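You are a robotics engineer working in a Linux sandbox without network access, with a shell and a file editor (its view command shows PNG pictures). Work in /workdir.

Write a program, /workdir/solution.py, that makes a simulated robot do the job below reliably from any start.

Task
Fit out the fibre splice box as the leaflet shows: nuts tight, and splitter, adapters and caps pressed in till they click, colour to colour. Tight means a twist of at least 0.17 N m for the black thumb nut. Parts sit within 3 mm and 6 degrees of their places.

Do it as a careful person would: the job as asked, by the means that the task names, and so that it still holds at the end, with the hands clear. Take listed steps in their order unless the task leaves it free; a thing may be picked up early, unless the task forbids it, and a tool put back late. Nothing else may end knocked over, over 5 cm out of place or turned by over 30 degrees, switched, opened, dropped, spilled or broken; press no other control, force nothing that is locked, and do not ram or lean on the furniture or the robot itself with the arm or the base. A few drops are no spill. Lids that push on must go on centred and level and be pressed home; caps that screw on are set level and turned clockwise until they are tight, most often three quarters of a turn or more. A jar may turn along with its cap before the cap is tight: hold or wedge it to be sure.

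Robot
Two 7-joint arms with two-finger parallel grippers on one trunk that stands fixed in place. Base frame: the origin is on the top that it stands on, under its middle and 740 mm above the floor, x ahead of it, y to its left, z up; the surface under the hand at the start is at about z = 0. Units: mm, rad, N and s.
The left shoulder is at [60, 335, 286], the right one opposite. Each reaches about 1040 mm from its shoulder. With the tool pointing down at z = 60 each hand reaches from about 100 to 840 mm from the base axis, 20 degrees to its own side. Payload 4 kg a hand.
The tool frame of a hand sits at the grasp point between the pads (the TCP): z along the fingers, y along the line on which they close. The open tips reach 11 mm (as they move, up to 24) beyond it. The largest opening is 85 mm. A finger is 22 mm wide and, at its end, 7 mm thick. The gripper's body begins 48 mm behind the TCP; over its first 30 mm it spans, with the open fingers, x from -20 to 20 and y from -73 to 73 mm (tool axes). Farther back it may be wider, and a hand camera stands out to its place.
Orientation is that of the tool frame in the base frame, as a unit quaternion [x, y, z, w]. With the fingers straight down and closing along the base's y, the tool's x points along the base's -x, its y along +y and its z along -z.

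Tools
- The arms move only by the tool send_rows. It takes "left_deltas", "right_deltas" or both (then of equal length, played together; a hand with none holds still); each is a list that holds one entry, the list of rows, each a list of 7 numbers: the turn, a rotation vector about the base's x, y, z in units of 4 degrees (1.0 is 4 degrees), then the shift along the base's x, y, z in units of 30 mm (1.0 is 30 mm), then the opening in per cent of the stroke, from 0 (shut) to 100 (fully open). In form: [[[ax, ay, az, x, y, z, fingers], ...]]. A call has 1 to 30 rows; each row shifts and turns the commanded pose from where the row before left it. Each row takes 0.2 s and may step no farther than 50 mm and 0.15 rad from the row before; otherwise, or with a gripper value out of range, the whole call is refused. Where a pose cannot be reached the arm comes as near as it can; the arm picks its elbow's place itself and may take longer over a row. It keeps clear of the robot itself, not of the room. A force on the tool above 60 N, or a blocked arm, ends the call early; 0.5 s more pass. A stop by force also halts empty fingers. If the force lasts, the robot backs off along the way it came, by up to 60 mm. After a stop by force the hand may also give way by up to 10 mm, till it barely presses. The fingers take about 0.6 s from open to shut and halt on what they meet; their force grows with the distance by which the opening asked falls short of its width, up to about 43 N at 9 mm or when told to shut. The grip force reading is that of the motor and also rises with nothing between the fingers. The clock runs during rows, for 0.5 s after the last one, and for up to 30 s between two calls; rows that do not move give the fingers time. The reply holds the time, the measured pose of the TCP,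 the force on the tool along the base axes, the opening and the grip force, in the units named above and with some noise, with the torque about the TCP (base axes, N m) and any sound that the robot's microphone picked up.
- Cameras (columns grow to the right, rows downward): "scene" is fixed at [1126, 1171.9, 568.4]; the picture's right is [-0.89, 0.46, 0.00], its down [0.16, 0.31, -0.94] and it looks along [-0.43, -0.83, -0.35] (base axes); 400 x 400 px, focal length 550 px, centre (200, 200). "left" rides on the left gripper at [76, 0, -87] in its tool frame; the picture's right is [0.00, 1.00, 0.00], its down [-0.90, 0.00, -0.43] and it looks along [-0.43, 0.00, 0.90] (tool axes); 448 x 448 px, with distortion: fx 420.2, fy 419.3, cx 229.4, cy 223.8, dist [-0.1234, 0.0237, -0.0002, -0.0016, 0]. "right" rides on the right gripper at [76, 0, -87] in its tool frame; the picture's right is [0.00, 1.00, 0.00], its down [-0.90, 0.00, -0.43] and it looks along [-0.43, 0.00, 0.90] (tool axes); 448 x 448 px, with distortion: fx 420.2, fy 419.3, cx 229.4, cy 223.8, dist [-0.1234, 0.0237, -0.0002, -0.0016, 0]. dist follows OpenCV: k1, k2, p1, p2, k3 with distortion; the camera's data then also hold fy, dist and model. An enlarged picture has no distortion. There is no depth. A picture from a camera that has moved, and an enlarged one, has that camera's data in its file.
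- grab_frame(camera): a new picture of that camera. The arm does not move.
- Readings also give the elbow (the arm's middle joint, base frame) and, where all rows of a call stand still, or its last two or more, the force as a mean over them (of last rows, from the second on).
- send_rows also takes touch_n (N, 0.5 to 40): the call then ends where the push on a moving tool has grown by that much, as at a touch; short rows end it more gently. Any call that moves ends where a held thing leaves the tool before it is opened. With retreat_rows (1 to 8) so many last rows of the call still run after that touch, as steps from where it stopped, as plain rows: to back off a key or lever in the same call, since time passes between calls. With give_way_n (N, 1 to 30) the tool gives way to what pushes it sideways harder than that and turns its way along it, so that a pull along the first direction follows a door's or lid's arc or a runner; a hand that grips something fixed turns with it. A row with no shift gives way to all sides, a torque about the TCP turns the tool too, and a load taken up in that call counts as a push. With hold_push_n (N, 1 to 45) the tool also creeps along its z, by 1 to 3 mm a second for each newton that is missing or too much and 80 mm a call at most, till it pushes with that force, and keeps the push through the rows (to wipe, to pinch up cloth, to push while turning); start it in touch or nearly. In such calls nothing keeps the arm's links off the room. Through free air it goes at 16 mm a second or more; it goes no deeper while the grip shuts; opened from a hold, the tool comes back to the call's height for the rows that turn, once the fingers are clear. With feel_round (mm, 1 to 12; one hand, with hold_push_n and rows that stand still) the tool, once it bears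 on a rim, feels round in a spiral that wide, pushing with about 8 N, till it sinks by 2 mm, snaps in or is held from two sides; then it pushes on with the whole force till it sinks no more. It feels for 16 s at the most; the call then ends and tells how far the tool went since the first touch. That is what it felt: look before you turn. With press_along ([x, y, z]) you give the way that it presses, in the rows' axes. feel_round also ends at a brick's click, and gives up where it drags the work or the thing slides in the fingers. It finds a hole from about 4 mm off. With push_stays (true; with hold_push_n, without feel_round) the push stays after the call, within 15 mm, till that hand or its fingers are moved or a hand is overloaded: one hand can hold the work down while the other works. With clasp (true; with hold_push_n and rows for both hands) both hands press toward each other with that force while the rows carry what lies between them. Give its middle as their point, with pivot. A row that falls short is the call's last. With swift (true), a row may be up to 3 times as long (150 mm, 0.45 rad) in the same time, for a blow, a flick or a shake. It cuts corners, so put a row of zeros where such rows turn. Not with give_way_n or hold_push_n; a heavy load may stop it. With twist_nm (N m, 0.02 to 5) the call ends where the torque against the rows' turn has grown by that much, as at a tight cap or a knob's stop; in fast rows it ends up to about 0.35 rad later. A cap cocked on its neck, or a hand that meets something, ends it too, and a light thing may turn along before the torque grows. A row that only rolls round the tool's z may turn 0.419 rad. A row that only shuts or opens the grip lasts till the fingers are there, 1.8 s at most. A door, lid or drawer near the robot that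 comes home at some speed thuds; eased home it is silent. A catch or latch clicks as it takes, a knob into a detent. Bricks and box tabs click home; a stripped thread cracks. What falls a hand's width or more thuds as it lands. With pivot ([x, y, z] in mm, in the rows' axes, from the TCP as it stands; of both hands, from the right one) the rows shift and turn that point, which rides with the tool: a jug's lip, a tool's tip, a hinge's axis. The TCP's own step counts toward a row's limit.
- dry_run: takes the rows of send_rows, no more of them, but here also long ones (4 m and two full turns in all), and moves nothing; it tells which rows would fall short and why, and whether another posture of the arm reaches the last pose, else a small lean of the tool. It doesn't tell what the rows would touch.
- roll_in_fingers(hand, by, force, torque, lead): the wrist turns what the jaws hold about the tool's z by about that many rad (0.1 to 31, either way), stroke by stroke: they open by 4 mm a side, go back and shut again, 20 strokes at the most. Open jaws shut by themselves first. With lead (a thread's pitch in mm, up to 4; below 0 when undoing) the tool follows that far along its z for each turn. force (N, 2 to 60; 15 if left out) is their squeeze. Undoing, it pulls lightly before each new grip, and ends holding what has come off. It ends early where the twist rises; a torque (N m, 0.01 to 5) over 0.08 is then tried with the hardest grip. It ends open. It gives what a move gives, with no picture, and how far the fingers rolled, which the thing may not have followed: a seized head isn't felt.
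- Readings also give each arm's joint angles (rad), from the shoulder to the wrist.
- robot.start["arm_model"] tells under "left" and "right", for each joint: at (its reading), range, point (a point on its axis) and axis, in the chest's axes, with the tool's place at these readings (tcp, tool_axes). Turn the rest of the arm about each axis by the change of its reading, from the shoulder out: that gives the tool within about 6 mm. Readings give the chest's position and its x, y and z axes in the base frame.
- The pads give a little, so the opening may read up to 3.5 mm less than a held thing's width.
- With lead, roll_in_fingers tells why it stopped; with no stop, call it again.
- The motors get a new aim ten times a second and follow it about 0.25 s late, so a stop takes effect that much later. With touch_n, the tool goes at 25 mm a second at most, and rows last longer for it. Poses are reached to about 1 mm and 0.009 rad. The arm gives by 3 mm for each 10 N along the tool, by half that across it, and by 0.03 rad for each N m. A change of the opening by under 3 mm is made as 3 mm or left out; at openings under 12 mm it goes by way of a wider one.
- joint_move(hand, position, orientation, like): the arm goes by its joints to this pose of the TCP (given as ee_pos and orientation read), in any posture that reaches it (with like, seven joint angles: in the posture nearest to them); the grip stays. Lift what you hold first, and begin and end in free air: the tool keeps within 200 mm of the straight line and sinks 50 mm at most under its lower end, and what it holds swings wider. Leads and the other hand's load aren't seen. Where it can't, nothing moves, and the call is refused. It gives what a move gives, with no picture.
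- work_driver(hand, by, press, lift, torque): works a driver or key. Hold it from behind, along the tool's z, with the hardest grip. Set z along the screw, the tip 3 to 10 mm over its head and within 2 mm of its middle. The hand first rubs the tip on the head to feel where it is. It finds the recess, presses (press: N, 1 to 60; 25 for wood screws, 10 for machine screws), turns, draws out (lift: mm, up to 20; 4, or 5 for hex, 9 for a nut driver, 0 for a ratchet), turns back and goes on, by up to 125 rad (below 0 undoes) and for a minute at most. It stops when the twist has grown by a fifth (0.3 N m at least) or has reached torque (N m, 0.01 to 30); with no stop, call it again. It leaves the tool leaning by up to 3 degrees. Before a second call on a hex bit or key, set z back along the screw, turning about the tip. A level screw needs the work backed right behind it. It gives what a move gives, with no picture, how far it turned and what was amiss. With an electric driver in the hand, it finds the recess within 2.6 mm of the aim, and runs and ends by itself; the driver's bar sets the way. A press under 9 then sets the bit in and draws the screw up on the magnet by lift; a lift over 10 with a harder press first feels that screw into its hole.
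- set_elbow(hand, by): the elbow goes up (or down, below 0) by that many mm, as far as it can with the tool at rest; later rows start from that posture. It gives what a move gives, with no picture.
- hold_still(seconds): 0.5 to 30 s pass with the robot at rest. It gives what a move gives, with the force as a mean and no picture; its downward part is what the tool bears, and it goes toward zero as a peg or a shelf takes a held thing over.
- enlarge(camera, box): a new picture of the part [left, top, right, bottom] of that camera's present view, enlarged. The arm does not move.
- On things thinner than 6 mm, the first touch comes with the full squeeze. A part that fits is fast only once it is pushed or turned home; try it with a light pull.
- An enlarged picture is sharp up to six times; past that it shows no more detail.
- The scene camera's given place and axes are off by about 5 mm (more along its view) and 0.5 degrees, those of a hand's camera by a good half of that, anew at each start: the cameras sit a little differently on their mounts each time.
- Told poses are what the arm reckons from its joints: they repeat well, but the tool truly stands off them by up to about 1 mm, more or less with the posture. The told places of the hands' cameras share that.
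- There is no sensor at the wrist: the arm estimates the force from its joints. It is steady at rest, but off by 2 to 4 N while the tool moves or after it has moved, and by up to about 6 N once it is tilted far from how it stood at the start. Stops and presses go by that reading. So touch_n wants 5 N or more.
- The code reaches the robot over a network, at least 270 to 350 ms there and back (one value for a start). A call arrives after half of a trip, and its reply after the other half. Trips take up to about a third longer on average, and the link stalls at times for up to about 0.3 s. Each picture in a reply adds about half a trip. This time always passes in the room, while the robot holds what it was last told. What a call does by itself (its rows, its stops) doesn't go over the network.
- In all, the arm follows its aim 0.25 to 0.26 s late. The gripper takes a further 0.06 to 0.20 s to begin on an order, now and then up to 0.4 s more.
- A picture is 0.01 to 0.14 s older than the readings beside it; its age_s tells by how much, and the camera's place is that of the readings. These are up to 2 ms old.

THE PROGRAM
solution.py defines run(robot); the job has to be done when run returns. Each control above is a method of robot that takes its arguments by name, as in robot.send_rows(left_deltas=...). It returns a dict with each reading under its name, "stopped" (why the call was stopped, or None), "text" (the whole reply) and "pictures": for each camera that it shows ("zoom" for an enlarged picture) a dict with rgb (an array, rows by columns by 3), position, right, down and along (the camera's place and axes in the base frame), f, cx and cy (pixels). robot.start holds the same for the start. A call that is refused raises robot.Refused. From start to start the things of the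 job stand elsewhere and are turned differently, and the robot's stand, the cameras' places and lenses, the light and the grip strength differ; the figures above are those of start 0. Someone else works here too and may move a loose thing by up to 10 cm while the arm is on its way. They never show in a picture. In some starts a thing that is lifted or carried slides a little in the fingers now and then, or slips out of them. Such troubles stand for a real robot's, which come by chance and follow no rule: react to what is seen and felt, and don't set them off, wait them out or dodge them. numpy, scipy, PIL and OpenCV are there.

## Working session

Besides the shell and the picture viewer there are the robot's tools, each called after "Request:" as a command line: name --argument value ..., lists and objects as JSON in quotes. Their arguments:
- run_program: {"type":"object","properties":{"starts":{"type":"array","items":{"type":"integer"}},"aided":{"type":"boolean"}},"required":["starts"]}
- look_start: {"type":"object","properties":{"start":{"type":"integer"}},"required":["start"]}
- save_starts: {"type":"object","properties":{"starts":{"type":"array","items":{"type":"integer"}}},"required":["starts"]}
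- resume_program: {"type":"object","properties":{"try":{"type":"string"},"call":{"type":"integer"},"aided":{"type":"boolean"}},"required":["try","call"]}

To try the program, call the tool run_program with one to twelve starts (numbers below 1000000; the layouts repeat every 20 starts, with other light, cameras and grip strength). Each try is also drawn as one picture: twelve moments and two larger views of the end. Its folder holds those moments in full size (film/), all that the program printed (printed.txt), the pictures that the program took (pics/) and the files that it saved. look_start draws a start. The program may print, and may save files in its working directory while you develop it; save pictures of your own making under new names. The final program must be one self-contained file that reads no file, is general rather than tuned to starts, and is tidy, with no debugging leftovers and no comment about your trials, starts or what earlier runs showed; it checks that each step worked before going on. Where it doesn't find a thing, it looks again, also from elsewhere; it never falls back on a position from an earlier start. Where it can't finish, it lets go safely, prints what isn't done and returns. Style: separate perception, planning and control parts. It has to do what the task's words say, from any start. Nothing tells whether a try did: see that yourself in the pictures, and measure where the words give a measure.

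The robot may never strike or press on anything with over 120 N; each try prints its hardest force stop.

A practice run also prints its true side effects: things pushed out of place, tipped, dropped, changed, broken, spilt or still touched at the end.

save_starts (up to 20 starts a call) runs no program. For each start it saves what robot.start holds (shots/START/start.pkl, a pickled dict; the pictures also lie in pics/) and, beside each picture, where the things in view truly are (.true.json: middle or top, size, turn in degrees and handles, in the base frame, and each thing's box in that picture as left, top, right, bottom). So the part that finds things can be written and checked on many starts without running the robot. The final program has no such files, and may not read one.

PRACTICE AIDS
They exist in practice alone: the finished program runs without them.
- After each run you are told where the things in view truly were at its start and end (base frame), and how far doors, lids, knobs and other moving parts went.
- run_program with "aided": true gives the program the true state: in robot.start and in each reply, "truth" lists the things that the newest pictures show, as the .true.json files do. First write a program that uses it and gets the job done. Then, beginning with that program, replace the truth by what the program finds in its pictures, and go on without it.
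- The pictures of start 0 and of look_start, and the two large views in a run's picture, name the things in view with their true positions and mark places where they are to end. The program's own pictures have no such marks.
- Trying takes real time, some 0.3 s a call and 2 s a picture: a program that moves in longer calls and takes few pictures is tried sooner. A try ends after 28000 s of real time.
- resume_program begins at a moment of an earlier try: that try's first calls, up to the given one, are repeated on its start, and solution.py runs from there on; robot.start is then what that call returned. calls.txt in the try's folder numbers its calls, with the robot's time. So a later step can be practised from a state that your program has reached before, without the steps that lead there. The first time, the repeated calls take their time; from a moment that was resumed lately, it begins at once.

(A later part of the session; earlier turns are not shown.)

```bash
cd /workdir && cat src/20_perception.py
```

```text
# ======================================================================================
# Perception
# ======================================================================================

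LABELS = ("table", "white", "grey", "black", "blue", "green", "red", "yellow", "orange", "hidden")
TABLE, WHITE, GREY, BLACK, HIDDEN = (LABELS.index(name) for name in ("table", "white", "grey", "black", "hidden"))

# Hues as the logarithms of red over green and blue over green, counted from those of the table.
HUES = {"table": (0, 0), "grey": (-0.02, 0.15), "blue": (-0.45, 0.8), "green": (-0.85, -0.35), "red": (0.95, 0.1),
        "yellow": (0, -0.85), "orange": (0.42, -0.38)}
USUAL_TABLE_HUE = (0.18, -0.38)

# How well each label of a pixel agrees with the colour of a solid.
AGREEMENT = {"white": {"white": 1, "grey": 0.6}, "black": {"black": 1, "grey": 0.5}, "grey": {"grey": 1, "black": 1},
             "metal": {"white": 1, "grey": 1, "black": 0.5, "table": 0.3}, "winding": {"yellow": 1, "orange": 1, "black": 0.8},
             "orange": {"orange": 1, "red": 0.7}, "blue": {"blue": 1}, "green": {"green": 1}, "red": {"red": 1}, "yellow": {"yellow": 1}}


def label_weights(colour):
    return np.array([AGREEMENT[colour].get(label, 0) for label in LABELS])


@dataclass(eq=False)
class Camera:
    """What is learnt about a hand's camera while working: its mount, and how the table looks to it."""
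    correction: np.ndarray = field(default_factory=lambda: np.eye(4))
    table_hue: tuple = USUAL_TABLE_HUE


class View:
    """An undistorted picture, with the camera's pose and the gripper that shows in it."""

    def __init__(self, picture, camera, gripper):
        axes = np.array([picture["right"], picture["down"], picture["along"]]).T
        self.told = frame(Rotation.from_matrix(axes).as_matrix(), picture["position"])
        self.focal, self.centre = picture["f"], np.array([picture["cx"], picture["cy"]]) - 0.5
        self.rgb = picture["rgb"].astype(np.float32)
        self.size = np.array(self.rgb.shape[1::-1])
        self.camera, self.gripper = camera, gripper

    @property
    def pose(self):
        return self.told @ self.camera.correction

    def project(self, points):
        local = apply(inverse(self.pose), points)
        return local[..., :2] / np.maximum(local[..., 2:], 1) * self.focal + self.centre

    def cast(self, pixels, height):
        """The points at this height that show at the pixels."""
        pose = self.pose
        rays = (pixels - self.centre) / self.focal @ pose[:3, :2].T + pose[:3, 2]
        return pose[:3, 3] + rays * (height - pose[2, 3]) / np.minimum(rays[..., 2:], -0.05)

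    def scale(self, point):
        """Pixels for each mm at a point."""
        return self.focal / max(apply(inverse(self.pose), point)[2], 1)

    def within(self, pixels, margin=0):
        return np.all((pixels >= margin) & (pixels <= self.size - 1 - margin), axis=-1)

    def paint(self, canvas, corners, value, origin=(0, 0), zoom=1):
        """Fills the outline of a convex piece on a canvas that starts at the pixel `origin`."""
        pixels = np.clip((self.project(corners) - origin) * zoom, -2e4, 2e4)
        cv2.fillConvexPoly(canvas, cv2.convexHull((pixels * 16).round().astype(np.int32)), value, shift=4)

    def cover(self, things):
        """The pixels that these things take up."""
        canvas, pose = np.zeros(self.rgb.shape[:2], np.uint8), self.pose
        for thing in things:
            for solid in thing.shape.solids:
                corners = apply(thing.pose, solid.corners)
                if ((corners - pose[:3, 3]) @ pose[:3, 2]).min() > 20:
                    self.paint(canvas, corners, 1)
        return canvas

    def sample(self, image, points, outside=0):
        pixels = self.project(points)
        column, row = np.moveaxis(np.clip(pixels.round(), 0, self.size - 1).astype(int), -1, 0)
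        return np.where(self.within(pixels), image[row, column], outside)

    @cached_property
    def tones(self):
        """Brightness and hue of each pixel."""
        red, green, blue = np.moveaxis(np.log(cv2.GaussianBlur(self.rgb, (0, 0), 0.8) + 12), -1, 0)
        return (red + green + blue) / 3, np.dstack([red - green, blue - green])

    @property
    def labels(self):
        return self._labels(tuple(self.camera.table_hue))

    @lru_cache(maxsize=32)
    def _labels(self, table_hue):
        brightness, hue = self.tones
        gaps = [np.linalg.norm(hue - np.add(table_hue, offset).astype(np.float32), axis=2) for offset in HUES.values()]
        labels = np.array([LABELS.index(name) for name in HUES], np.uint8)[np.argmin(gaps, axis=0)]
        bare = brightness[gaps[0] < 0.05]
        brightness = brightness - (np.median(bare) if bare.size > 2000 else np.percentile(brightness, 90))
        plain = (labels == GREY) | (labels == TABLE)
        labels[(labels == GREY) & (brightness > -0.05)] = WHITE
        labels[plain & (brightness < -0.65)] = BLACK
        labels[self.cover([self.gripper]) > 0] = HIDDEN
        return labels


# ---- Fitting a shape to the edges in pictures ----

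def outline(view, thing, others=()):
    """The points, tangents and contrasts of the thing's edges that the view shows."""
    parts = [(apply(thing.pose, mark.points), mark.tangents @ thing.pose[:3, :3].T, np.full(len(mark.points), mark.contrast))
             for mark in thing.shape.marks]
    for solid in thing.shape.solids if thing.shape.traced else ():
        corners = apply(thing.pose, solid.corners)
        pixels = view.project(corners)
        ring = cv2.convexHull(pixels.astype(np.float32), returnPoints=False)[:, 0]
        lengths = np.linalg.norm(pixels[np.roll(ring, -1)] - pixels[ring], axis=1)
        reached = np.r_[0, np.cumsum(lengths)]
        stops = np.linspace(0, reached[-1], int(np.clip(reached[-1] / 5, 12, 120)), endpoint=False)
        side = np.searchsorted(reached, stops, side="right") - 1
        starts, steps = corners[ring[side]], corners[np.roll(ring, -1)[side]] - corners[ring[side]]
        parts.append((starts + steps * ((stops - reached[side]) / lengths[side])[:, None], unit(steps), np.zeros(len(stops))))
    points, tangents, contrasts = (np.concatenate(column) for column in zip(*parts))
    shown, eye = view.within(view.project(points), 4), view.pose[:3, 3]
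    for cover in (thing, view.gripper, *others):
        local = inverse(cover.pose)
        for solid in cover.shape.solids:
            if solid.depth(apply(local, [eye]))[0] > 0:
                shown[shown] = ~solid.hides(apply(local, eye), apply(local, points[shown]))
    return points[shown], tangents[shown], contrasts[shown]


def match_edges(view, thing, others, reach):
    """Looks across the thing's outline for edges, up to `reach` mm away.

    Gives the outline's points, the pixels that each gains for each mm that it moves, and the
    distance in pixels to its edge, which is NaN where there is none."""
    points, tangents, contrasts = outline(view, thing, others)
    if len(points) < 3:
        return np.zeros((0, 3)), np.zeros((0, 3)), np.zeros(0)
    pixels = view.project(points)
    along = unit(view.project(points + 0.1 * tangents) - pixels)
    across = along[:, ::-1] * (1, -1)
    gains = np.stack([((view.project(points + 0.1 * axis) - pixels) * across).sum(axis=1) / 0.1 for axis in np.eye(3)], axis=1)
    reach = max(2, round(reach * view.scale(points.mean(axis=0))))
    steps = np.arange(-reach - 1.5, reach + 1.6, 0.5)
    profile = 0
    for aside in (-1.5, 0, 1.5):
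        grid = ((pixels + aside * along)[:, None] + steps[:, None] * across[:, None]).astype(np.float32)
        profile += cv2.remap(view.rgb, grid, None, cv2.INTER_CUBIC, borderMode=cv2.BORDER_REPLICATE) / 3
    change, steps = profile[:, 4:] - profile[:, :-4], steps[2:-2]
    strength = np.linalg.norm(change, axis=2) * (change.sum(axis=2) * contrasts[:, None] >= 0)
    peaks = (strength[:, 1:-1] >= strength[:, 2:]) & (strength[:, 1:-1] > strength[:, :-2])
    merit = np.sqrt(strength[:, 1:-1]) * peaks * np.exp(-0.5 * (steps[1:-1] / reach) ** 2)
    best, rows = merit.argmax(axis=1) + 1, np.arange(len(points))
    before, peak, after = (strength[rows, best + k] for k in (-1, 0, 1))
    offsets = steps[best] + np.clip(0.25 * (before - after) / np.minimum(before - 2 * peak + after, -1e-6), -0.5, 0.5)
    return points, gains, np.where((peak > 12) & peaks.any(axis=1), offsets, np.nan)


def slack(shifts, turns):
    """How far a pose may be off along and about three axes, from mm and degrees."""
    return np.r_[shifts, np.radians(turns)]


ON_TABLE = slack((10, 10, 0.3), (0.15, 0.15, 20))
LOOSE = slack((10, 10, 10), (20, 20, 20))


def fit(views, thing, allowed, axes=np.eye(3), others=(), reaches=(3, 2, 1.2, 0.7, 0.4)):
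    """Moves the thing on to the edges in the views, as `allowed` along and about the given axes.

    Gives the moved thing and the share of its outline that has an edge under it."""
    pivot, state = frame(axes, thing.pose[:3, 3]), np.zeros(6)
    local, support = inverse(pivot) @ thing.pose, 0.0
    for reach in reaches:
        matches = [match_edges(view, thing, others, reach) for view in views]
        points, gains, offsets = (np.concatenate(column) for column in zip(*matches))
        found = ~np.isnan(offsets)
        if found.sum() < 8:
            return thing, 0.0
        gains, offsets = gains[found] @ axes, offsets[found]
        levers = np.c_[gains, np.cross((points[found] - thing.pose[:3, 3]) @ axes, gains)]
        scale = np.median(np.linalg.norm(gains, axis=1))
        spread, trust = max(0.4, 0.35 * reach * scale), min(1, 40 / len(offsets))
        step = np.zeros(6)
        for _ in range(6):
            weights = trust / (spread ** 2 + (offsets - levers @ step) ** 2) ** 2 * spread ** 2
            step = np.linalg.solve((levers.T * weights) @ levers + np.diag(allowed ** -2),
                                   (levers.T * weights) @ offsets - state / allowed ** 2)
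        state += step
        thing = thing.at(pivot @ twist(state) @ local)
        support = np.sum(np.abs(offsets - levers @ step) < max(0.8, 0.25 * scale)) / len(found)
    return thing, float(support)


def sweep(view, thing, extents, step, axes=np.eye(3), others=(), keep=1):
    """Tries the thing over a grid of moves along and about the axes, and gives those with most edges under them."""
    points, tangents, contrasts = outline(view, thing, others)
    if len(points) < 8:
        return [thing]
    pivot = frame(axes, thing.pose[:3, 3])
    steps = np.r_[[step] * 3, [step / thing.shape.radius] * 3]
    moves = np.array(list(itertools.product(*[np.arange(-round(a / b), round(a / b) + 1) * b for a, b in zip(extents, steps)])))
    poses = np.array([pivot @ twist(move) @ inverse(pivot) for move in moves])
    some = np.s_[::max(1, len(points) // 200)]
    pixels, ahead = (view.project(np.einsum("kij,nj->kni", poses[:, :3, :3], p[some]) + poses[:, None, :3, 3])
                     for p in (points, points + 0.1 * tangents))
    blur = max(1.0, 0.3 * step * view.scale(points.mean(axis=0)))
    image, across = cv2.GaussianBlur(view.rgb, (0, 0), blur), 1.5 * blur * unit(ahead - pixels)[..., ::-1] * (1, -1)
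    outer, inner = (cv2.remap(image, (pixels + side * across).astype(np.float32), None, cv2.INTER_LINEAR,
                              borderMode=cv2.BORDER_REPLICATE) for side in (1, -1))
    strength = np.linalg.norm(outer - inner, axis=2) * ((outer - inner).sum(axis=2) * contrasts[some] >= 0)
    merit, found = np.sqrt(strength).mean(axis=1), []
    for _ in range(keep):
        best = merit.argmax()
        found.append(thing.at(poses[best] @ thing.pose))
        merit[np.abs((moves - moves[best]) / steps).max(axis=1) < 1.5] = 0
    return found


# ---- Finding the box, and learning the cameras from it ----

def blobs(mask, least):
    """The middle, area and number of each patch in a mask, and the picture of these numbers."""
    count, numbers, stats, middles = cv2.connectedComponentsWithStats(mask.astype(np.uint8))
    return [(middles[k], stats[k, cv2.CC_STAT_AREA], k) for k in range(1, count) if stats[k, cv2.CC_STAT_AREA] >= least], numbers


def find_box(views, contents=()):
    """Finds the box by the coloured rings of its panel, or gives None. `contents` are in the box's frame."""
    best, best_support = None, 0.45
    for view in views:
        rings = []
        for colour, port in PORTS.items():
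            for middle, area, _ in blobs(view.labels == LABELS.index(colour), 60)[0]:
                point = view.cast(middle, PANEL_TOP)
                if 350 < area / view.scale(point) ** 2 < 1600:
                    rings.append((np.array(port), point[:2]))
        tried = []
        for (port_a, ring_a), (port_b, ring_b) in itertools.combinations(rings, 2):
            apart = np.linalg.norm(port_b - port_a)
            if apart == 0 or abs(np.linalg.norm(ring_b - ring_a) - apart) > 3 + 0.06 * apart:
                continue
            yaw = heading(ring_b - ring_a) - heading(port_b - port_a)
            pose = shift(*(ring_a + ring_b) / 2, 0) @ turn("z", yaw) @ shift(*-(port_a + port_b) / 2, 0)
            if any(distance(pose, other) < 4 for other in tried):
                continue
            tried.append(pose)
            others = [item.at(pose @ item.pose) for item in contents]
            box = sweep(view, Thing(BOX, pose), slack((8, 8, 0), (0, 0, 4)), 2, others=others)[0]
            box, support = fit([view], box, slack((10, 10, 5), (0.4, 0.4, 5)), others=others)
            if support > best_support:
                best, best_support = box, support
    return best and best.at(levelled(best.pose))


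def levelled(pose):
    return shift(*pose[:2, 3], 0) @ turn("z", heading(pose[:3, 0]))


def learn_camera(camera, views, box):
    """Sets the camera's mount and its hue of the table from several views of the box; gives the box."""
    seen = [fit([view], sweep(view, box, slack((18, 18, 8), (0, 0, 0)), 2)[0], slack((10, 10, 10), (1, 1, 2))) for view in views]
    seen = [(view, inverse(thing.pose) @ view.pose) for view, (thing, support) in zip(views, seen) if support > 0.5]
    if len(seen) < 2:
        return None
    wrist = shift(0, 40, 100)

    def box_pose(values):
        return box.pose @ twist([values[6], values[7], 0, 0, 0, values[8]])

    def errors(values):
        gaps = [untwist(inverse(view.told @ twist(values[:6]) @ wrist) @ box_pose(values) @ in_box @ wrist) for view, in_box in seen]
        return np.r_[np.ravel(gaps / slack([0.5] * 3, [0.12] * 3)), values[:6] / slack([4] * 3, [0.3] * 3)]

    values = least_squares(errors, np.zeros(9), x_scale="jac").x
    camera.correction = twist(values[:6])
    around = apply(box.pose, rectangle(160, 125, 0, 0, 0).points)
    hues = np.concatenate([np.stack([view.sample(view.tones[1][..., k], around, 9) for k in (0, 1)], axis=1) for view in views])
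    for _ in range(3):
        near = np.linalg.norm(hues - camera.table_hue, axis=1) < 0.13
        if near.sum() > 10:
            camera.table_hue = tuple(np.median(hues[near], axis=0))
    return box.at(box_pose(values))


# ---- Finding the fixtures on a map of the table ----

class TableMap:
    """The labels of many views, laid out on the table's plane."""
    STEP = 3
    XS, YS = np.arange(-150, 950, STEP), np.arange(-700, 700, STEP)

    def __init__(self, views):
        points = np.stack([*np.meshgrid(self.XS, self.YS), np.zeros((len(self.YS), len(self.XS)))], axis=-1)
        labels = np.array([view.sample(view.labels, points, HIDDEN) for view in views])
        seen = np.maximum((labels != HIDDEN).sum(axis=0), 1)
        self.bare = (labels == TABLE).sum(axis=0) / seen >= 0.3
        self.top = cv2.morphologyEx(cv2.morphologyEx(self.bare.astype(np.uint8), cv2.MORPH_OPEN, np.ones((3, 3))),
                                    cv2.MORPH_CLOSE, np.ones((31, 31)))
        self.plain = np.isin(labels, (WHITE, GREY)).sum(axis=0) / seen * ~self.bare

    def cells(self, points):
        column = np.clip((points[..., 0] - self.XS[0]) / self.STEP, 0, len(self.XS) - 1).round().astype(int)
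        row = np.clip((points[..., 1] - self.YS[0]) / self.STEP, 0, len(self.YS) - 1).round().astype(int)
        return row, column

    def surrounds(self, thing):
        """Whether there is enough bare table around the thing for it to be lying on the table."""
        around = circle(thing.shape.radius + 6, *thing.pose[:3, 3]).points
        return self.bare[self.cells(around)].mean() > 0.25

    def without(self, thing, image):
        image = image.astype(np.float32)
        row, column = self.cells(apply(thing.pose, thing.shape.corners))
        cv2.fillConvexPoly(image, cv2.convexHull(np.c_[column, row].astype(np.int32)), 0)
        return image

    def search(self, patches, yaws):
        """The pose at which the patches (image, xs, ys) are best filled, and the least filled one's share."""
        best = (-1, None)
        half = int(max(math.hypot(max(np.abs(xs)), max(np.abs(ys))) for _, xs, ys in patches) / self.STEP) + 1
        grid = np.stack([*np.meshgrid(*[np.arange(-half, half + 1) * self.STEP] * 2), np.zeros((2 * half + 1,) * 2)], axis=-1)
        for yaw in yaws:
            x, y, _ = np.moveaxis(apply(turn("z", -yaw), grid), -1, 0)
            score = 1
            for image, xs, ys in patches:
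                kernel = ((x >= xs[0]) & (x <= xs[1]) & (y >= ys[0]) & (y <= ys[1])).astype(np.float32)
                score = score * (0.1 + cv2.filter2D(image, -1, kernel / kernel.sum(), borderType=cv2.BORDER_CONSTANT))
            row, column = np.unravel_index(score.argmax(), score.shape)
            if score[row, column] > best[0]:
                best = (score[row, column], shift(self.XS[column], self.YS[row], 0) @ turn("z", yaw))
        return best[1], best[0] ** (1 / len(patches)) - 0.1


def find_board(table, box):
    """The leaflet's board: a long plain patch with bare table in front of it and at its ends."""
    plain, bare = table.without(box, table.plain), table.bare.astype(np.float32)
    patches = [(plain, (-25, 0), (-210, -100)), (plain, (-25, 0), (-100, 100)), (plain, (-25, 0), (100, 210)),
               (bare, (0, 12), (-210, 0)), (bare, (0, 12), (0, 210)), (bare, (-10, 10), (212, 232)), (bare, (-10, 10), (-232, -212))]
    pose, share = table.search(patches, np.arange(-90, 90, 3))
    pose, share = table.search(patches, heading(pose[:3, 0]) + np.arange(-2, 2.1, 0.5))
    return Thing(BOARD, pose) if share > 0.45 else None


def find_rack(table, views, box, board):
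    plain, bare = table.without(box, table.plain), table.bare.astype(np.float32)
    plain = table.without(board, plain) if board else plain
    patches = [(plain, xs, span(16)) for xs in ((-122, -75), (-75, 75), (75, 122))]
    patches += [(bare, span(110), (19, 28)), (bare, span(110), (-28, -19))]
    pose, share = table.search(patches, np.arange(0, 180, 3))
    return fit(views, Thing(RACK, pose), ON_TABLE, reaches=(5, 3, 2, 1))[0] if share > 0.5 else None


# ---- Finding the loose parts ----

def likeness(view, thing, patch=None, hidden=None):
    """How well the picture's colours agree with the thing, from 0 to 1.

    Pixels of the mask `patch` that the thing leaves uncovered count against it."""
    pixels = view.project(apply(thing.pose, thing.shape.corners))
    side = 1.5 * np.ptp(pixels, axis=0).max()
    low, zoom = (pixels.min(axis=0) + pixels.max(axis=0) - side) / 2, 96 / side
    columns, rows = (low[:, None] + np.arange(96) / zoom).round().astype(int)
    window = np.ix_(np.clip(rows, 0, view.size[1] - 1), np.clip(columns, 0, view.size[0] - 1))
    labels = view.labels[window]
    shown = (labels != HIDDEN) & (window[0] == rows[:, None]) & (window[1] == columns)
    if hidden is not None:
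        shown &= hidden[window] == 0
    canvas, eye = np.zeros(labels.shape, np.uint8), apply(inverse(thing.pose), view.pose[:3, 3])
    solids = sorted(thing.shape.solids, key=lambda solid: -solid.depth(eye[None])[0])
    for number, solid in enumerate(solids, 1):
        corners = apply(thing.pose, solid.corners)
        if solid.colour == "metal":     # its flanks mirror whatever is around them
            view.paint(canvas, corners, 255, low, zoom)
            corners = corners[corners[:, 2] >= corners[:, 2].max() - 0.15 * np.ptp(corners[:, 2])]
        view.paint(canvas, corners, number, low, zoom)
    shown &= canvas != 255
    canvas[canvas == 255] = 0
    weights = np.array([np.zeros(len(LABELS))] + [label_weights(solid.colour) for solid in solids])
    counted = (canvas > 0) if patch is None else (canvas > 0) | patch[window]
    return float(weights[canvas, labels][shown].sum() / max((counted & shown).sum(), 0.75 * (canvas > 0).sum(), 1))


def resting(shape, rest, floor=0.0):
    """The shape's pose when it lies that way over the origin."""
    return raised(rest, floor - apply(rest, shape.corners)[:, 2].min())


def plausibility(thing):
    """One for a part that lies as it usually does, and less for any other."""
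    return 1 if thing.shape.rests[0][2, :3] @ thing.pose[2, :3] > 0.7 else 0.88


def key_mask(view, shape):
    """The pixels whose colour gives the shape away."""
    colour = shape.solids[0].colour
    labels = {"metal": (WHITE, GREY), "white": (WHITE, GREY)}.get(colour) or (LABELS.index(colour),)
    return np.isin(view.labels, labels)


def find_parts(view, shape, known, floor=0.0):
    """Whatever might be this shape in the view, away from the known things, each with its merit."""
    hidden = cv2.dilate(view.cover(known), np.ones((3, 3)))
    patches, numbers = blobs(key_mask(view, shape) & (hidden == 0), 25)
    sides = np.sort(np.ptp(shape.corners if shape.solids[0].colour == "black" else shape.solids[0].corners, axis=0))
    found = []
    for _, _, number in patches:
        patch = numbers == number
        hull = cv2.convexHull(cv2.findNonZero(patch.astype(np.uint8)))[:, 0]
        area = cv2.contourArea(hull) / view.scale(view.cast(hull.mean(axis=0), floor + 10)) ** 2
        if not 0.4 * sides[0] * sides[1] < area < 2 * sides[1] * sides[2]:
            continue
        for rest in shape.rests:
            lying = resting(shape, rest, floor)
            yaws = (0,) if shape.round and abs(rest[2, 2]) > 0.9 else range(0, 360, 6 if shape.radius > 50 else 15)
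            moments = cv2.moments(view.cast(hull, floor + 1.2 * (lying[2, 3] - floor))[:, :2].astype(np.float32))
            x, y = moments["m10"] / moments["m00"], moments["m01"] / moments["m00"]
            guesses = [Thing(shape, shift(x, y, 0) @ turn("z", yaw) @ lying) for yaw in yaws]
            guess = max(guesses, key=lambda thing: likeness(view, thing, patch, hidden))
            if likeness(view, guess, patch, hidden) < 0.35:
                continue
            reach = min(8, 0.25 * shape.radius)
            guess = sweep(view, guess, slack((reach, reach, 0), (0, 0, 0 if len(yaws) == 1 else 5)), reach / 4, others=known)[0]
            thing, support = fit([view], guess, ON_TABLE, others=known, reaches=(2, 1.2, 0.7, 0.4))
            found.append((likeness(view, thing, patch, hidden) * (0.6 + 0.4 * support) * plausibility(thing), thing))
    return found


def take_stock(views, table, wanted, known):
    """Finds the wanted shapes lying on the table; a shape that is wanted twice is listed twice."""
    sightings = [(merit, thing, view) for view in views for shape in dict.fromkeys(wanted)
                 for merit, thing in find_parts(view, shape, known) if table.surrounds(thing)]
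    sightings.sort(key=lambda sighting: sighting[0])
    hidden = {view: view.cover([*known, view.gripper]) for view in views}
    rated = []
    for merit, thing, _ in sightings:
        agreeing = {view: other_merit for other_merit, other, view in sightings
                    if other.shape is thing.shape and distance(other.pose, thing.pose) < 10 and abs(other.pose[2, 3] - thing.pose[2, 3]) < 0.7}
        corners = apply(thing.pose, thing.shape.corners)
        clear = [view for view in views if not view.sample(hidden[view], corners, 1).any()] or list(agreeing)
        rated.append((sum(agreeing.get(view, 0) for view in clear) / (len(clear) + 0.2) + 0.05 * merit, thing, list(agreeing)))
    stock, wanted = [], list(wanted)
    for merit, thing, seen_in in sorted(rated, key=lambda entry: -entry[0]):
        if merit > 0.3 and thing.shape in wanted and all(distance(thing.pose, other.pose) > 15 for other in stock):
            stock.append(fit(seen_in, thing, ON_TABLE, others=known, reaches=(3, 2, 1.5))[0])
            wanted.remove(thing.shape)
    return stock


def label_up(views, thing, others=()):
    """The splitter with its label on the side where the views show it; any other part as it is."""
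    def evidence(option):
        total = 0
        for view in views:
            facing = unit(view.pose[:3, 3] - option.pose[:3, 3]) @ option.pose[:3, 2]
            labels = view.sample(np.where(view.cover(others), HIDDEN, view.labels), apply(option.pose, LABEL), HIDDEN)
            if facing > 0.08 and (labels != HIDDEN).sum() > 20:
                total += facing * (label_weights("orange")[labels[labels != HIDDEN]].mean() - 0.2)
        return total

    return max((thing, thing.at(thing.pose @ UPSIDE_DOWN)), key=evidence) if thing.shape is SPLITTER else thing


def recognise(views, place, shapes, known):
    """The part that close views show near a place, which is one of the shapes, or None."""
    best, best_merit = None, 0.45
    for shape in shapes:
        sightings = [pair for view in views for pair in find_parts(view, shape, known)
                     if np.linalg.norm(pair[1].pose[:2, 3] - place[:2]) < 12 + 0.4 * shape.radius]
        guesses = [thing for _, thing in sorted(sightings, key=lambda pair: -pair[0])[:4]]
        if shape.kind == "adapter":     # it looks much the same end for end
            guesses += [thing.at(shift(*thing.pose[:3, 3]) @ turn("z", 180) @ frame(thing.pose[:3, :3])) for thing in guesses]
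        for guess in guesses:
            thing, support = fit(views, guess, slack((10, 10, 0.7), (0.3, 0.3, 20)), others=known, reaches=(2, 1.2, 0.7, 0.4, 0.25))
            merit = np.mean([likeness(view, thing, key_mask(view, shape) & (view.cover(known) == 0)) for view in views])
            merit *= (0.5 + 0.5 * support) * plausibility(thing)
            if merit > best_merit:
                best, best_merit = thing, merit
    return best and label_up(views, best)


def fit_held(view, thing, tool):
    """The held part as the hand's own camera shows it, or None. It may have slid between the pads."""
    axes = tool[:3, :3]
    guess = sweep(view, thing, slack((3, 2.5, 0), (0, 0, 1.5)), 0.5, axes)[0]
    steady, support = fit([view], guess, slack((1.5, 1, 0.4), (0.4, 1, 1)), axes, reaches=(1, 0.7, 0.4, 0.25))
    slid, slid_support = max((fit([view], guess, slack((5, 1, 5), (0.4, 10, 1)), axes, reaches=(2, 1.2, 0.7, 0.4, 0.25))
                              for guess in sweep(view, steady, slack((9, 0, 9), (0, 16, 0)), 1.2, axes, keep=4)), key=lambda pair: pair[1])
    best, support = (slid, slid_support) if slid_support > support + 0.15 else (steady, support)
    return label_up([view], best) if support > 0.35 else None


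def height_above_seat(view, seated, entry, others):
    """How far above its seat a part stands in the box, or None if it is not there."""
    guess = sweep(view, seated.at(raised(seated.pose, entry / 2)), slack((0, 0, entry / 2 + 1), (0, 0, 0)), 0.6, others=others)[0]
    thing, support = fit([view], guess, slack((0.5, 0.5, 3), (0.5, 0.5, 1)), others=others, reaches=(1.5, 1, 0.6, 0.4))
    return thing.pose[2, 3] - seated.pose[2, 3] if support > 0.35 and likeness(view, thing) > 0.4 else None
```

```bash
cd /workdir && cat src/30_planning.py
```

```text
# ======================================================================================
# Planning
# ======================================================================================

@dataclass(eq=False)
class Step:
    """One part of the leaflet: where it goes in the box, and how it is fixed there."""
    shape: Shape
    seat: np.ndarray    # the part's pose in the box's frame
    entry: float        # how far above its seat the part first meets the box
    fixing: str = "lay"     # "lay", "press" or "screw"
    tight: float = 0    # how far above its seat it stops until it is pressed or screwed


def leaflet():
    steps = [Step(CASSETTES[colour], shift(*STACK, z), STUD_TOP + 6 - z) for colour, z in (("blue", 26), ("orange", 38), ("green", 50))]
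    steps += [Step(COVER, shift(*STACK, 58), 13)]
    steps += [Step(NUT, shift(*stud, 67), 9, "screw", 6.5) for stud in STUDS]
    steps += [Step(DRUM, shift(*PEG, FLOOR + 13), 18), Step(SPLITTER, shift(*CRADLE, FLOOR + 10), 5, "press", 1)]
    steps += [Step(GROMMET, shift(*notch, FLOOR + 13), 14) for notch in NOTCHES]
    steps += [Step(ADAPTERS[colour], shift(*port, PANEL_TOP + 6), 12, "press", 5) for colour, port in PORTS.items()]
    return steps + [Step(CAPS[colour], shift(*port, PANEL_TOP + 20.5), 10.5, "press", 1.5) for colour, port in PORTS.items()]


# ---- What an arm can reach ----

class Reach:
    """An arm's kinematics with the elbow up, which is enough to tell the poses that it can take."""

    def __init__(self, start, hand):
        model = start["arm_model"][hand]
        chest = frame(np.array(start["chest axes"]).T, start["chest position"])
        chain = apply(chest, [*np.array(model["point"])[[1, 3, 5]], model["tcp"]])
        self.shoulder = chain[0]
        self.upper, self.fore, self.hand = np.linalg.norm(np.diff(chain, axis=0), axis=1)
        self.side = np.sign(self.shoulder[1])

    def joints(self, pose):
        """The angles of the shoulder's lift, the elbow, and the wrist's roll, bend and spin, or None."""
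        x, y, z = apply(pose, (0, 0, -self.hand)) - self.shoulder
        cosine = (x * x + y * y + z * z - self.upper ** 2 - self.fore ** 2) / (2 * self.upper * self.fore)
        if abs(cosine) >= 1:
            return None
        elbow = math.acos(cosine)
        lift = math.atan2(math.hypot(x, y), z) - math.atan2(self.fore * math.sin(elbow), self.upper + self.fore * cosine)
        forearm = twist([0, 0, 0, 0, 0, math.atan2(y, x)]) @ twist([0, 0, 0, 0, lift + elbow, 0])
        wrist = forearm[:3, :3].T @ pose[:3, :3]
        return (lift, elbow, math.atan2(wrist[1, 2], wrist[0, 2]), math.acos(np.clip(wrist[2, 2], -1, 1)),
                math.atan2(-wrist[2, 1], wrist[2, 0]))

    def strain(self, pose, spin_limit=2.65):
        """Zero for a pose that is easy to take, more near the joints' ends, and infinite beyond them."""
        joints = self.joints(pose)
        if joints is None:
            return math.inf
        lift, elbow, roll, bend, spin = joints
        spare = np.array([lift - 0.1, elbow - 0.3, 2.47 - elbow, 2.6 - abs(roll), bend - 0.2, 1.98 - bend, spin_limit - abs(spin)])
        return math.inf if spare.min() < 0 else float(np.maximum(0, 1 - spare / (0.2, 0.3, 0.15, 0.5, 0.3, 0.2, 0.6)).sum())

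    def swing_and_yaw(self, pose, spin):
        """Splits a tool's turn into a lean and a yaw, and counts the yaw's full turns as the wrist's spin does."""
        axis = np.cross((0, 0, -1), pose[:3, 2])
        swing = unit(axis) * math.radians(angle_between((0, 0, -1), pose[:3, 2]))
        yaw = heading(twist([0, 0, 0, *-swing])[:3, :3] @ -pose[:3, 0])
        expected = heading(apply(pose, (0, 0, -self.hand)) - self.shoulder) + 180 - math.degrees(spin)
        return np.r_[swing, yaw + 360 * round((expected - yaw) / 360)]


# ---- Keeping clear of things ----

class Room:
    """The things that are in the way, as a cloud of points."""

    def __init__(self, things):
        self.points = np.vstack([apply(thing.pose, thing.shape.skin) for thing in things])

    def clearance(self, thing, most=20):
        """About how near the thing comes to anything but the table, up to `most`."""
        points = apply(inverse(thing.pose), self.points)
        for solid in thing.shape.solids:
            low, high = solid.bounds
            near = points[np.all((points > low - most) & (points < high + most), axis=1)]
            if len(near):
                most = min(most, solid.depth(near).min())
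            if most < 0:
                break
        return most


def lowest(thing):
    return apply(thing.pose, thing.shape.corners)[:, 2].min()


def gripper(pose, gap):
    return Thing(gripper_shape(round(gap)), pose)


def backed(pose, length):
    """The tool pose drawn back along its fingers."""
    return pose @ shift(0, 0, -length)


# ---- Routes ----

ROW_SHIFT, ROW_TURN = 45, 8


def line(start, goal, row_shift=ROW_SHIFT):
    """The poses of a straight move, one for each row."""
    change = untwist(inverse(start) @ goal)
    count = max(1, math.ceil(distance(start, goal) / row_shift), math.ceil(math.degrees(np.linalg.norm(change[3:])) / ROW_TURN))
    return [start @ twist(change * k / count) for k in range(1, count + 1)]


def descent(goal, step, start):
    """The poses that lower a part from the height `start` to below its seat, slowly where it may meet something."""
    heights = [start]
    while heights[-1] > step.tight - 6:
        near = abs(heights[-1] - step.entry) < 3.5 or heights[-1] < step.tight + 5
        heights.append(heights[-1] - (1.5 if near else 4))
    return [raised(goal, height) for height in heights[1:]]


def routes(reach, start, spin, goal, carried, room):
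    """Ways from one pose in free air to another, the lowest first. `carried` are the things in the tool's frame."""
    def clearance(pose):
        return min(min(room.clearance(thing), lowest(thing)) for thing in (item.at(pose @ item.pose) for item in carried))

    if reach.strain(goal, 2.9) == math.inf:
        return
    first, last = reach.swing_and_yaw(start, spin), reach.swing_and_yaw(goal, reach.joints(goal)[-1])
    needed = min(15, clearance(start) - 1, clearance(goal) - 1)
    turning = np.linalg.norm(np.degrees(last[:3] - first[:3])) + abs(last[3] - first[3])
    open_place = reach.shoulder[:2] + (420, -60 * reach.side)
    for height, detour in itertools.product((0, 130, 190, 260, 340), (False, True)):
        high = [at_height(pose, max(height, pose[2, 3])) for pose in (start, goal)]
        corners = [high[0][:3, 3], *[np.r_[open_place, max(high[0][2, 3], high[1][2, 3])]] * detour, high[1][:3, 3]]
        lengths = np.r_[0, np.cumsum(np.linalg.norm(np.diff(corners, axis=0), axis=1) + 1e-6)]
        shares = np.linspace(0, 1, max(math.ceil(lengths[-1] / ROW_SHIFT), math.ceil(turning / ROW_TURN), 1) + 1)[1:]
        across = []
        for share in shares:
            place = [np.interp(share * lengths[-1], lengths, column) for column in np.transpose(corners)]
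            *swing, yaw = first + share * (last - first)
            across.append(twist([*place, *swing]) @ fingers_down(0, 0, 0, yaw))
        rise = line(start, high[0]) + [high[0]] if distance(start, high[0]) > 1 else []
        fall = [high[1]] + line(high[1], goal) if distance(goal, high[1]) > 1 else []
        poses = rise + across + fall
        if all(reach.strain(pose, 4) < math.inf for pose in poses[2:]) and all(clearance(pose) >= needed for pose in poses):
            yield poses


# ---- Grips ----

@dataclass(eq=False)
class Grip:
    tool: np.ndarray    # the tool's pose in the part's frame
    width: float
    cost: float = 0.0
    may_lean: bool = True

    @property
    def from_above(self):
        """Whether the fingers point the way that the part goes into the box, give or take a little."""
        return self.tool[2, 2] < -0.97

    def turned(self, pose):
        return replace(self, tool=pose @ self.tool)

    def leaning(self, degrees):
        """The grip leant about its closing line, with the finger tips no deeper than before."""
        tip = finger_reach(self.width)
        lean = shift(0, 0, tip - 11 * abs(math.sin(math.radians(degrees)))) @ turn("y", degrees) @ shift(0, 0, -tip)
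        return replace(self, tool=self.tool @ lean, cost=self.cost + abs(degrees) / 8)


X, Y, Z = np.eye(3)


def pinch(width, closing, approach, depth, middle=(0, 0, 0), cost=0.0, may_lean=True):
    """The two grips whose finger tips reach `depth` past `middle`, with the camera on either side."""
    origin = middle + approach * (depth - finger_reach(width))
    return [Grip(frame(np.c_[np.cross(y, approach), y, approach], origin), width, cost, may_lean) for y in (closing, -closing)]


def side_pinches(width, depth, pad_end):
    """Grips on a round part that lies on its side: one that leaves its top to the other hand, and a plain one."""
    return pinch(width, X, -Y, depth, Z * (pad_end - 11), may_lean=False) + pinch(width, X, -Y, depth, cost=0.5)


def cassette_grips():
    return [grip for offset in (0, -15, 15, -30, 30) for approach in (-Z, Z)
            for grip in pinch(56, Y, approach, 4, X * offset, abs(offset) / 15)]


GRIPS = {
    "cassette": cassette_grips(),
    "cover": pinch(12, Y, -Z, -3.5) + pinch(50, X, -Z, -3.5, cost=2),
    "nut": pinch(24, Y, -Z, 4.5) + pinch(24, Y, -Z, -0.5, cost=2) + side_pinches(24, 8, -1.5),
    "drum": pinch(44, Y, -Z, 11) + pinch(44, Y, -Z, -2, cost=3) + side_pinches(44, 12, -1),
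    "splitter": pinch(60, X, -Z, 1.5) + pinch(14, Y, -Z, 1.5, cost=1) + pinch(14, Y, Z, 7)
                + pinch(20, Z, Y, 4.5) + pinch(20, Z, -Y, 4.5) + pinch(60, X, Y, 4.5, cost=2) + pinch(60, X, -Y, 4.5, cost=2),
    "grommet": pinch(15, X, -Z, 7) + pinch(24, Y, -Z, -4.5, cost=1.5) + pinch(15, X, -Z, -3, cost=1.5)
               + pinch(24, Y, X, 5, Z * -11, may_lean=False) + pinch(15, X, -Y, 8, Z * -11, may_lean=False),
    "adapter": pinch(14, Y, -Z, -6.8, may_lean=False) + pinch(24.5, Y, -Z, 4, cost=2) + pinch(16, Y, Z, -6.8) + side_pinches(24.5, 8, 4.5),
    "cap": pinch(21, Y, -Z, 5.5) + pinch(21, Y, -Z, -0.5, cost=2) + pinch(21, Y, Z, -1.5) + side_pinches(21, 7, -1.5),
}


def spins(shape, step=15):
    """The turns about its z that leave a part looking the same."""
    return [turn("z", degrees) for degrees in range(0, 360, step if shape.round else 180)]


def grips_along(shape, direction, least_cosine):
    """The shape's grips whose fingers point about this way in its frame."""
    grips = []
    for grip in GRIPS[shape.kind]:
        if shape.round and abs(grip.tool[2, 2]) > 0.9:
            grips += [grip.turned(turn("z", degrees)) for degrees in range(0, 180, 15)]
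        elif shape.round:
            grips.append(grip.turned(turn("z", heading(direction) - heading(grip.tool[:3, 2]))))
        else:
            grips.append(grip)
    return [grip for grip in grips if grip.tool[:3, 2] @ direction > least_cosine]


def roomy_opening(room, tool, width, plays=(14, 10, 7)):
    """The opening at which the fingers best go round a part, and a cost for how tight that is."""
    best = (width + plays[-1], math.inf)
    if lowest(gripper(tool, width)) > 1.2 and room.clearance(gripper(tool, width), 1) > 0.3:
        for play in plays:
            clearance = min(room.clearance(gripper(pose, width + play), 8) for pose in (tool, backed(tool, 25)))
            cost = 3 / min(clearance, play / 2 - 1) - 0.5 if clearance > 0.3 else math.inf
            if cost < best[1]:
                best = (width + play, cost)
            if clearance >= play / 2 - 1:
                break
    return best


LOOK_BACK = 85      # how far the hand stands back from a grip to look at the part
LOOK_HEIGHT = 125   # the TCP's height for a look at the box


def placings(reach, room, seat, shape, grip):
    """The tool poses that put the held part on its seat, with their costs, the best first."""
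    found = []
    for spin in spins(shape) if grip.from_above else ():
        tool = seat @ spin @ grip.tool
        strain = reach.strain(tool) + reach.strain(at_height(tool, LOOK_HEIGHT))
        if strain < math.inf:
            found.append((strain + 0.1 * abs(reach.joints(tool)[-1]), tool))
    found.sort(key=lambda option: option[0])
    return ((cost, tool) for cost, tool in found if roomy_opening(room, tool, grip.width, (8,))[1] < 4)


def handover_grips(shape, grip):
    """The grips that the other hand can take on a held part, the best first."""
    giver = Room([gripper(grip.tool, grip.width)])
    found = []
    for other in GRIPS[shape.kind]:
        for option in [other.turned(spin) for spin in spins(shape, 90)[:2]] if shape.round else [other]:
            if option.tool[2, 2] < min(grip.tool[2, 2], 0) - 0.7:
                clearance = min(giver.clearance(gripper(backed(option.tool, back), option.width + 10), 2) for back in (0, 20, 50))
                crossed = abs(option.tool[:3, 1] @ grip.tool[:3, 1]) < 0.5
                if clearance > 0.8:
                    found.append((option.cost + crossed + option.tool[:3, 0] @ -grip.tool[:3, 2] * 0.5, option))
    return [option for _, option in sorted(found, key=lambda pair: pair[0])]


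def handover_poses(giver, taker, room, places, grip, other):
    """Poses of the part in which one arm can hand it to the other."""
    across, down = unit(grip.tool[:3, 2] - other.tool[:3, 2]), grip.tool[:3, 2] + other.tool[:3, 2]
    down = unit(down) if np.linalg.norm(down) > 0.3 else -grip.tool[:3, 0]
    axes = frame(np.c_[np.cross(-giver.side * across, -down), -giver.side * across, -down])
    for place, (yaw, pitch) in itertools.product(places, ((0, 0), (20, 0), (-20, 0), (0, -20))):
        pose = shift(*place) @ turn("z", yaw) @ turn("y", pitch) @ inverse(axes)
        tools = [(reach, backed(pose @ hold.tool, back)) for reach, hold in ((giver, grip), (taker, other)) for back in (0, LOOK_BACK)]
        if all(reach.strain(tool) < 0.8 for reach, tool in tools) and \
                all(min(room.clearance(gripper(tool, 70)), lowest(gripper(tool, 70))) >= 15 for _, tool in tools):
            yield pose


@dataclass(eq=False)
class Pick:
    hand: str
    grip: Grip
    tool: np.ndarray
    opening: float


def picks(thing, seat, reaches, room, poses):
    """The ways to pick a part up, the best first. `poses` tells where the hands are."""
    down = thing.pose[:3, :3].T @ -Z
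    queue = []
    for plain in grips_along(thing.shape, down, 0.85):
        for lean in (0, 10, -10, 20, -20, 30, -30, 40, -40) if plain.may_lean else (0,):
            grip = plain.leaning(lean)
            tool = thing.pose @ grip.tool
            tool = raised(tool, max(0, 2 - lowest(gripper(tool, grip.width))))
            for hand, reach in reaches.items():
                cost = grip.cost + reach.strain(tool) + reach.strain(backed(tool, LOOK_BACK))
                cost += angle_between(poses[hand][:3, 0], tool[:3, 0]) / 360 - reach.side * tool[1, 3] / 600
                if cost < math.inf:
                    queue.append((cost, len(queue), False, Pick(hand, replace(grip, tool=inverse(thing.pose) @ tool), tool, 0)))
    heapq.heapify(queue)
    while queue:
        cost, number, rated, pick = heapq.heappop(queue)
        if rated:
            yield pick
            continue
        pick.opening, tightness = roomy_opening(room, pick.tool, pick.grip.width)
        if tightness < math.inf:
            if next(placings(reaches[pick.hand], room, seat, thing.shape, pick.grip), None) is None:
                cost += 2 if handover_grips(thing.shape, pick.grip) else 5
            heapq.heappush(queue, (cost + tightness, number, True, pick))


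def free_places(table, room, reach):
    """Points on bare table in easy reach, the roomiest first."""
    points = np.array([(x, y * reach.side, 0) for x in range(330, 640, 20) for y in range(-120, 420, 20)], float)
    outer = cv2.distanceTransform(table.top, cv2.DIST_L2, 3) * table.STEP
    gaps = cKDTree(room.points[:, :2]).query(points[:, :2])[0]
    rooms = np.minimum(gaps, outer[table.cells(points)] - 15)
    merit = np.minimum(rooms, 70) - 0.08 * np.linalg.norm(points[:, :2] - (480, 150 * reach.side), axis=1)
    return [points[k] for k in np.argsort(-merit) if rooms[k] > 25]


def settings_down(reach, room, places, shape, grip):
    """Poses in which the held part can be set down on the table, upright where the grip allows it."""
    rests = sorted(shape.rests, key=lambda rest: (rest @ grip.tool)[2, 2] - 0.3 * (rest is UPRIGHT))
    lying = resting(shape, rests[0])
    for place in places[:60]:
        poses = [shift(*place) @ turn("z", yaw) @ lying for yaw in range(0, 360, 30)]
        for pose in sorted(poses, key=lambda pose: reach.strain(pose @ grip.tool)):
            tool = pose @ grip.tool
            if reach.strain(tool) + reach.strain(raised(tool, LOOK_BACK)) < 1.5 and room.clearance(Thing(shape, pose)) >= 18 \
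                    and room.clearance(gripper(tool, grip.width + 14)) > 6:
                yield pose
```

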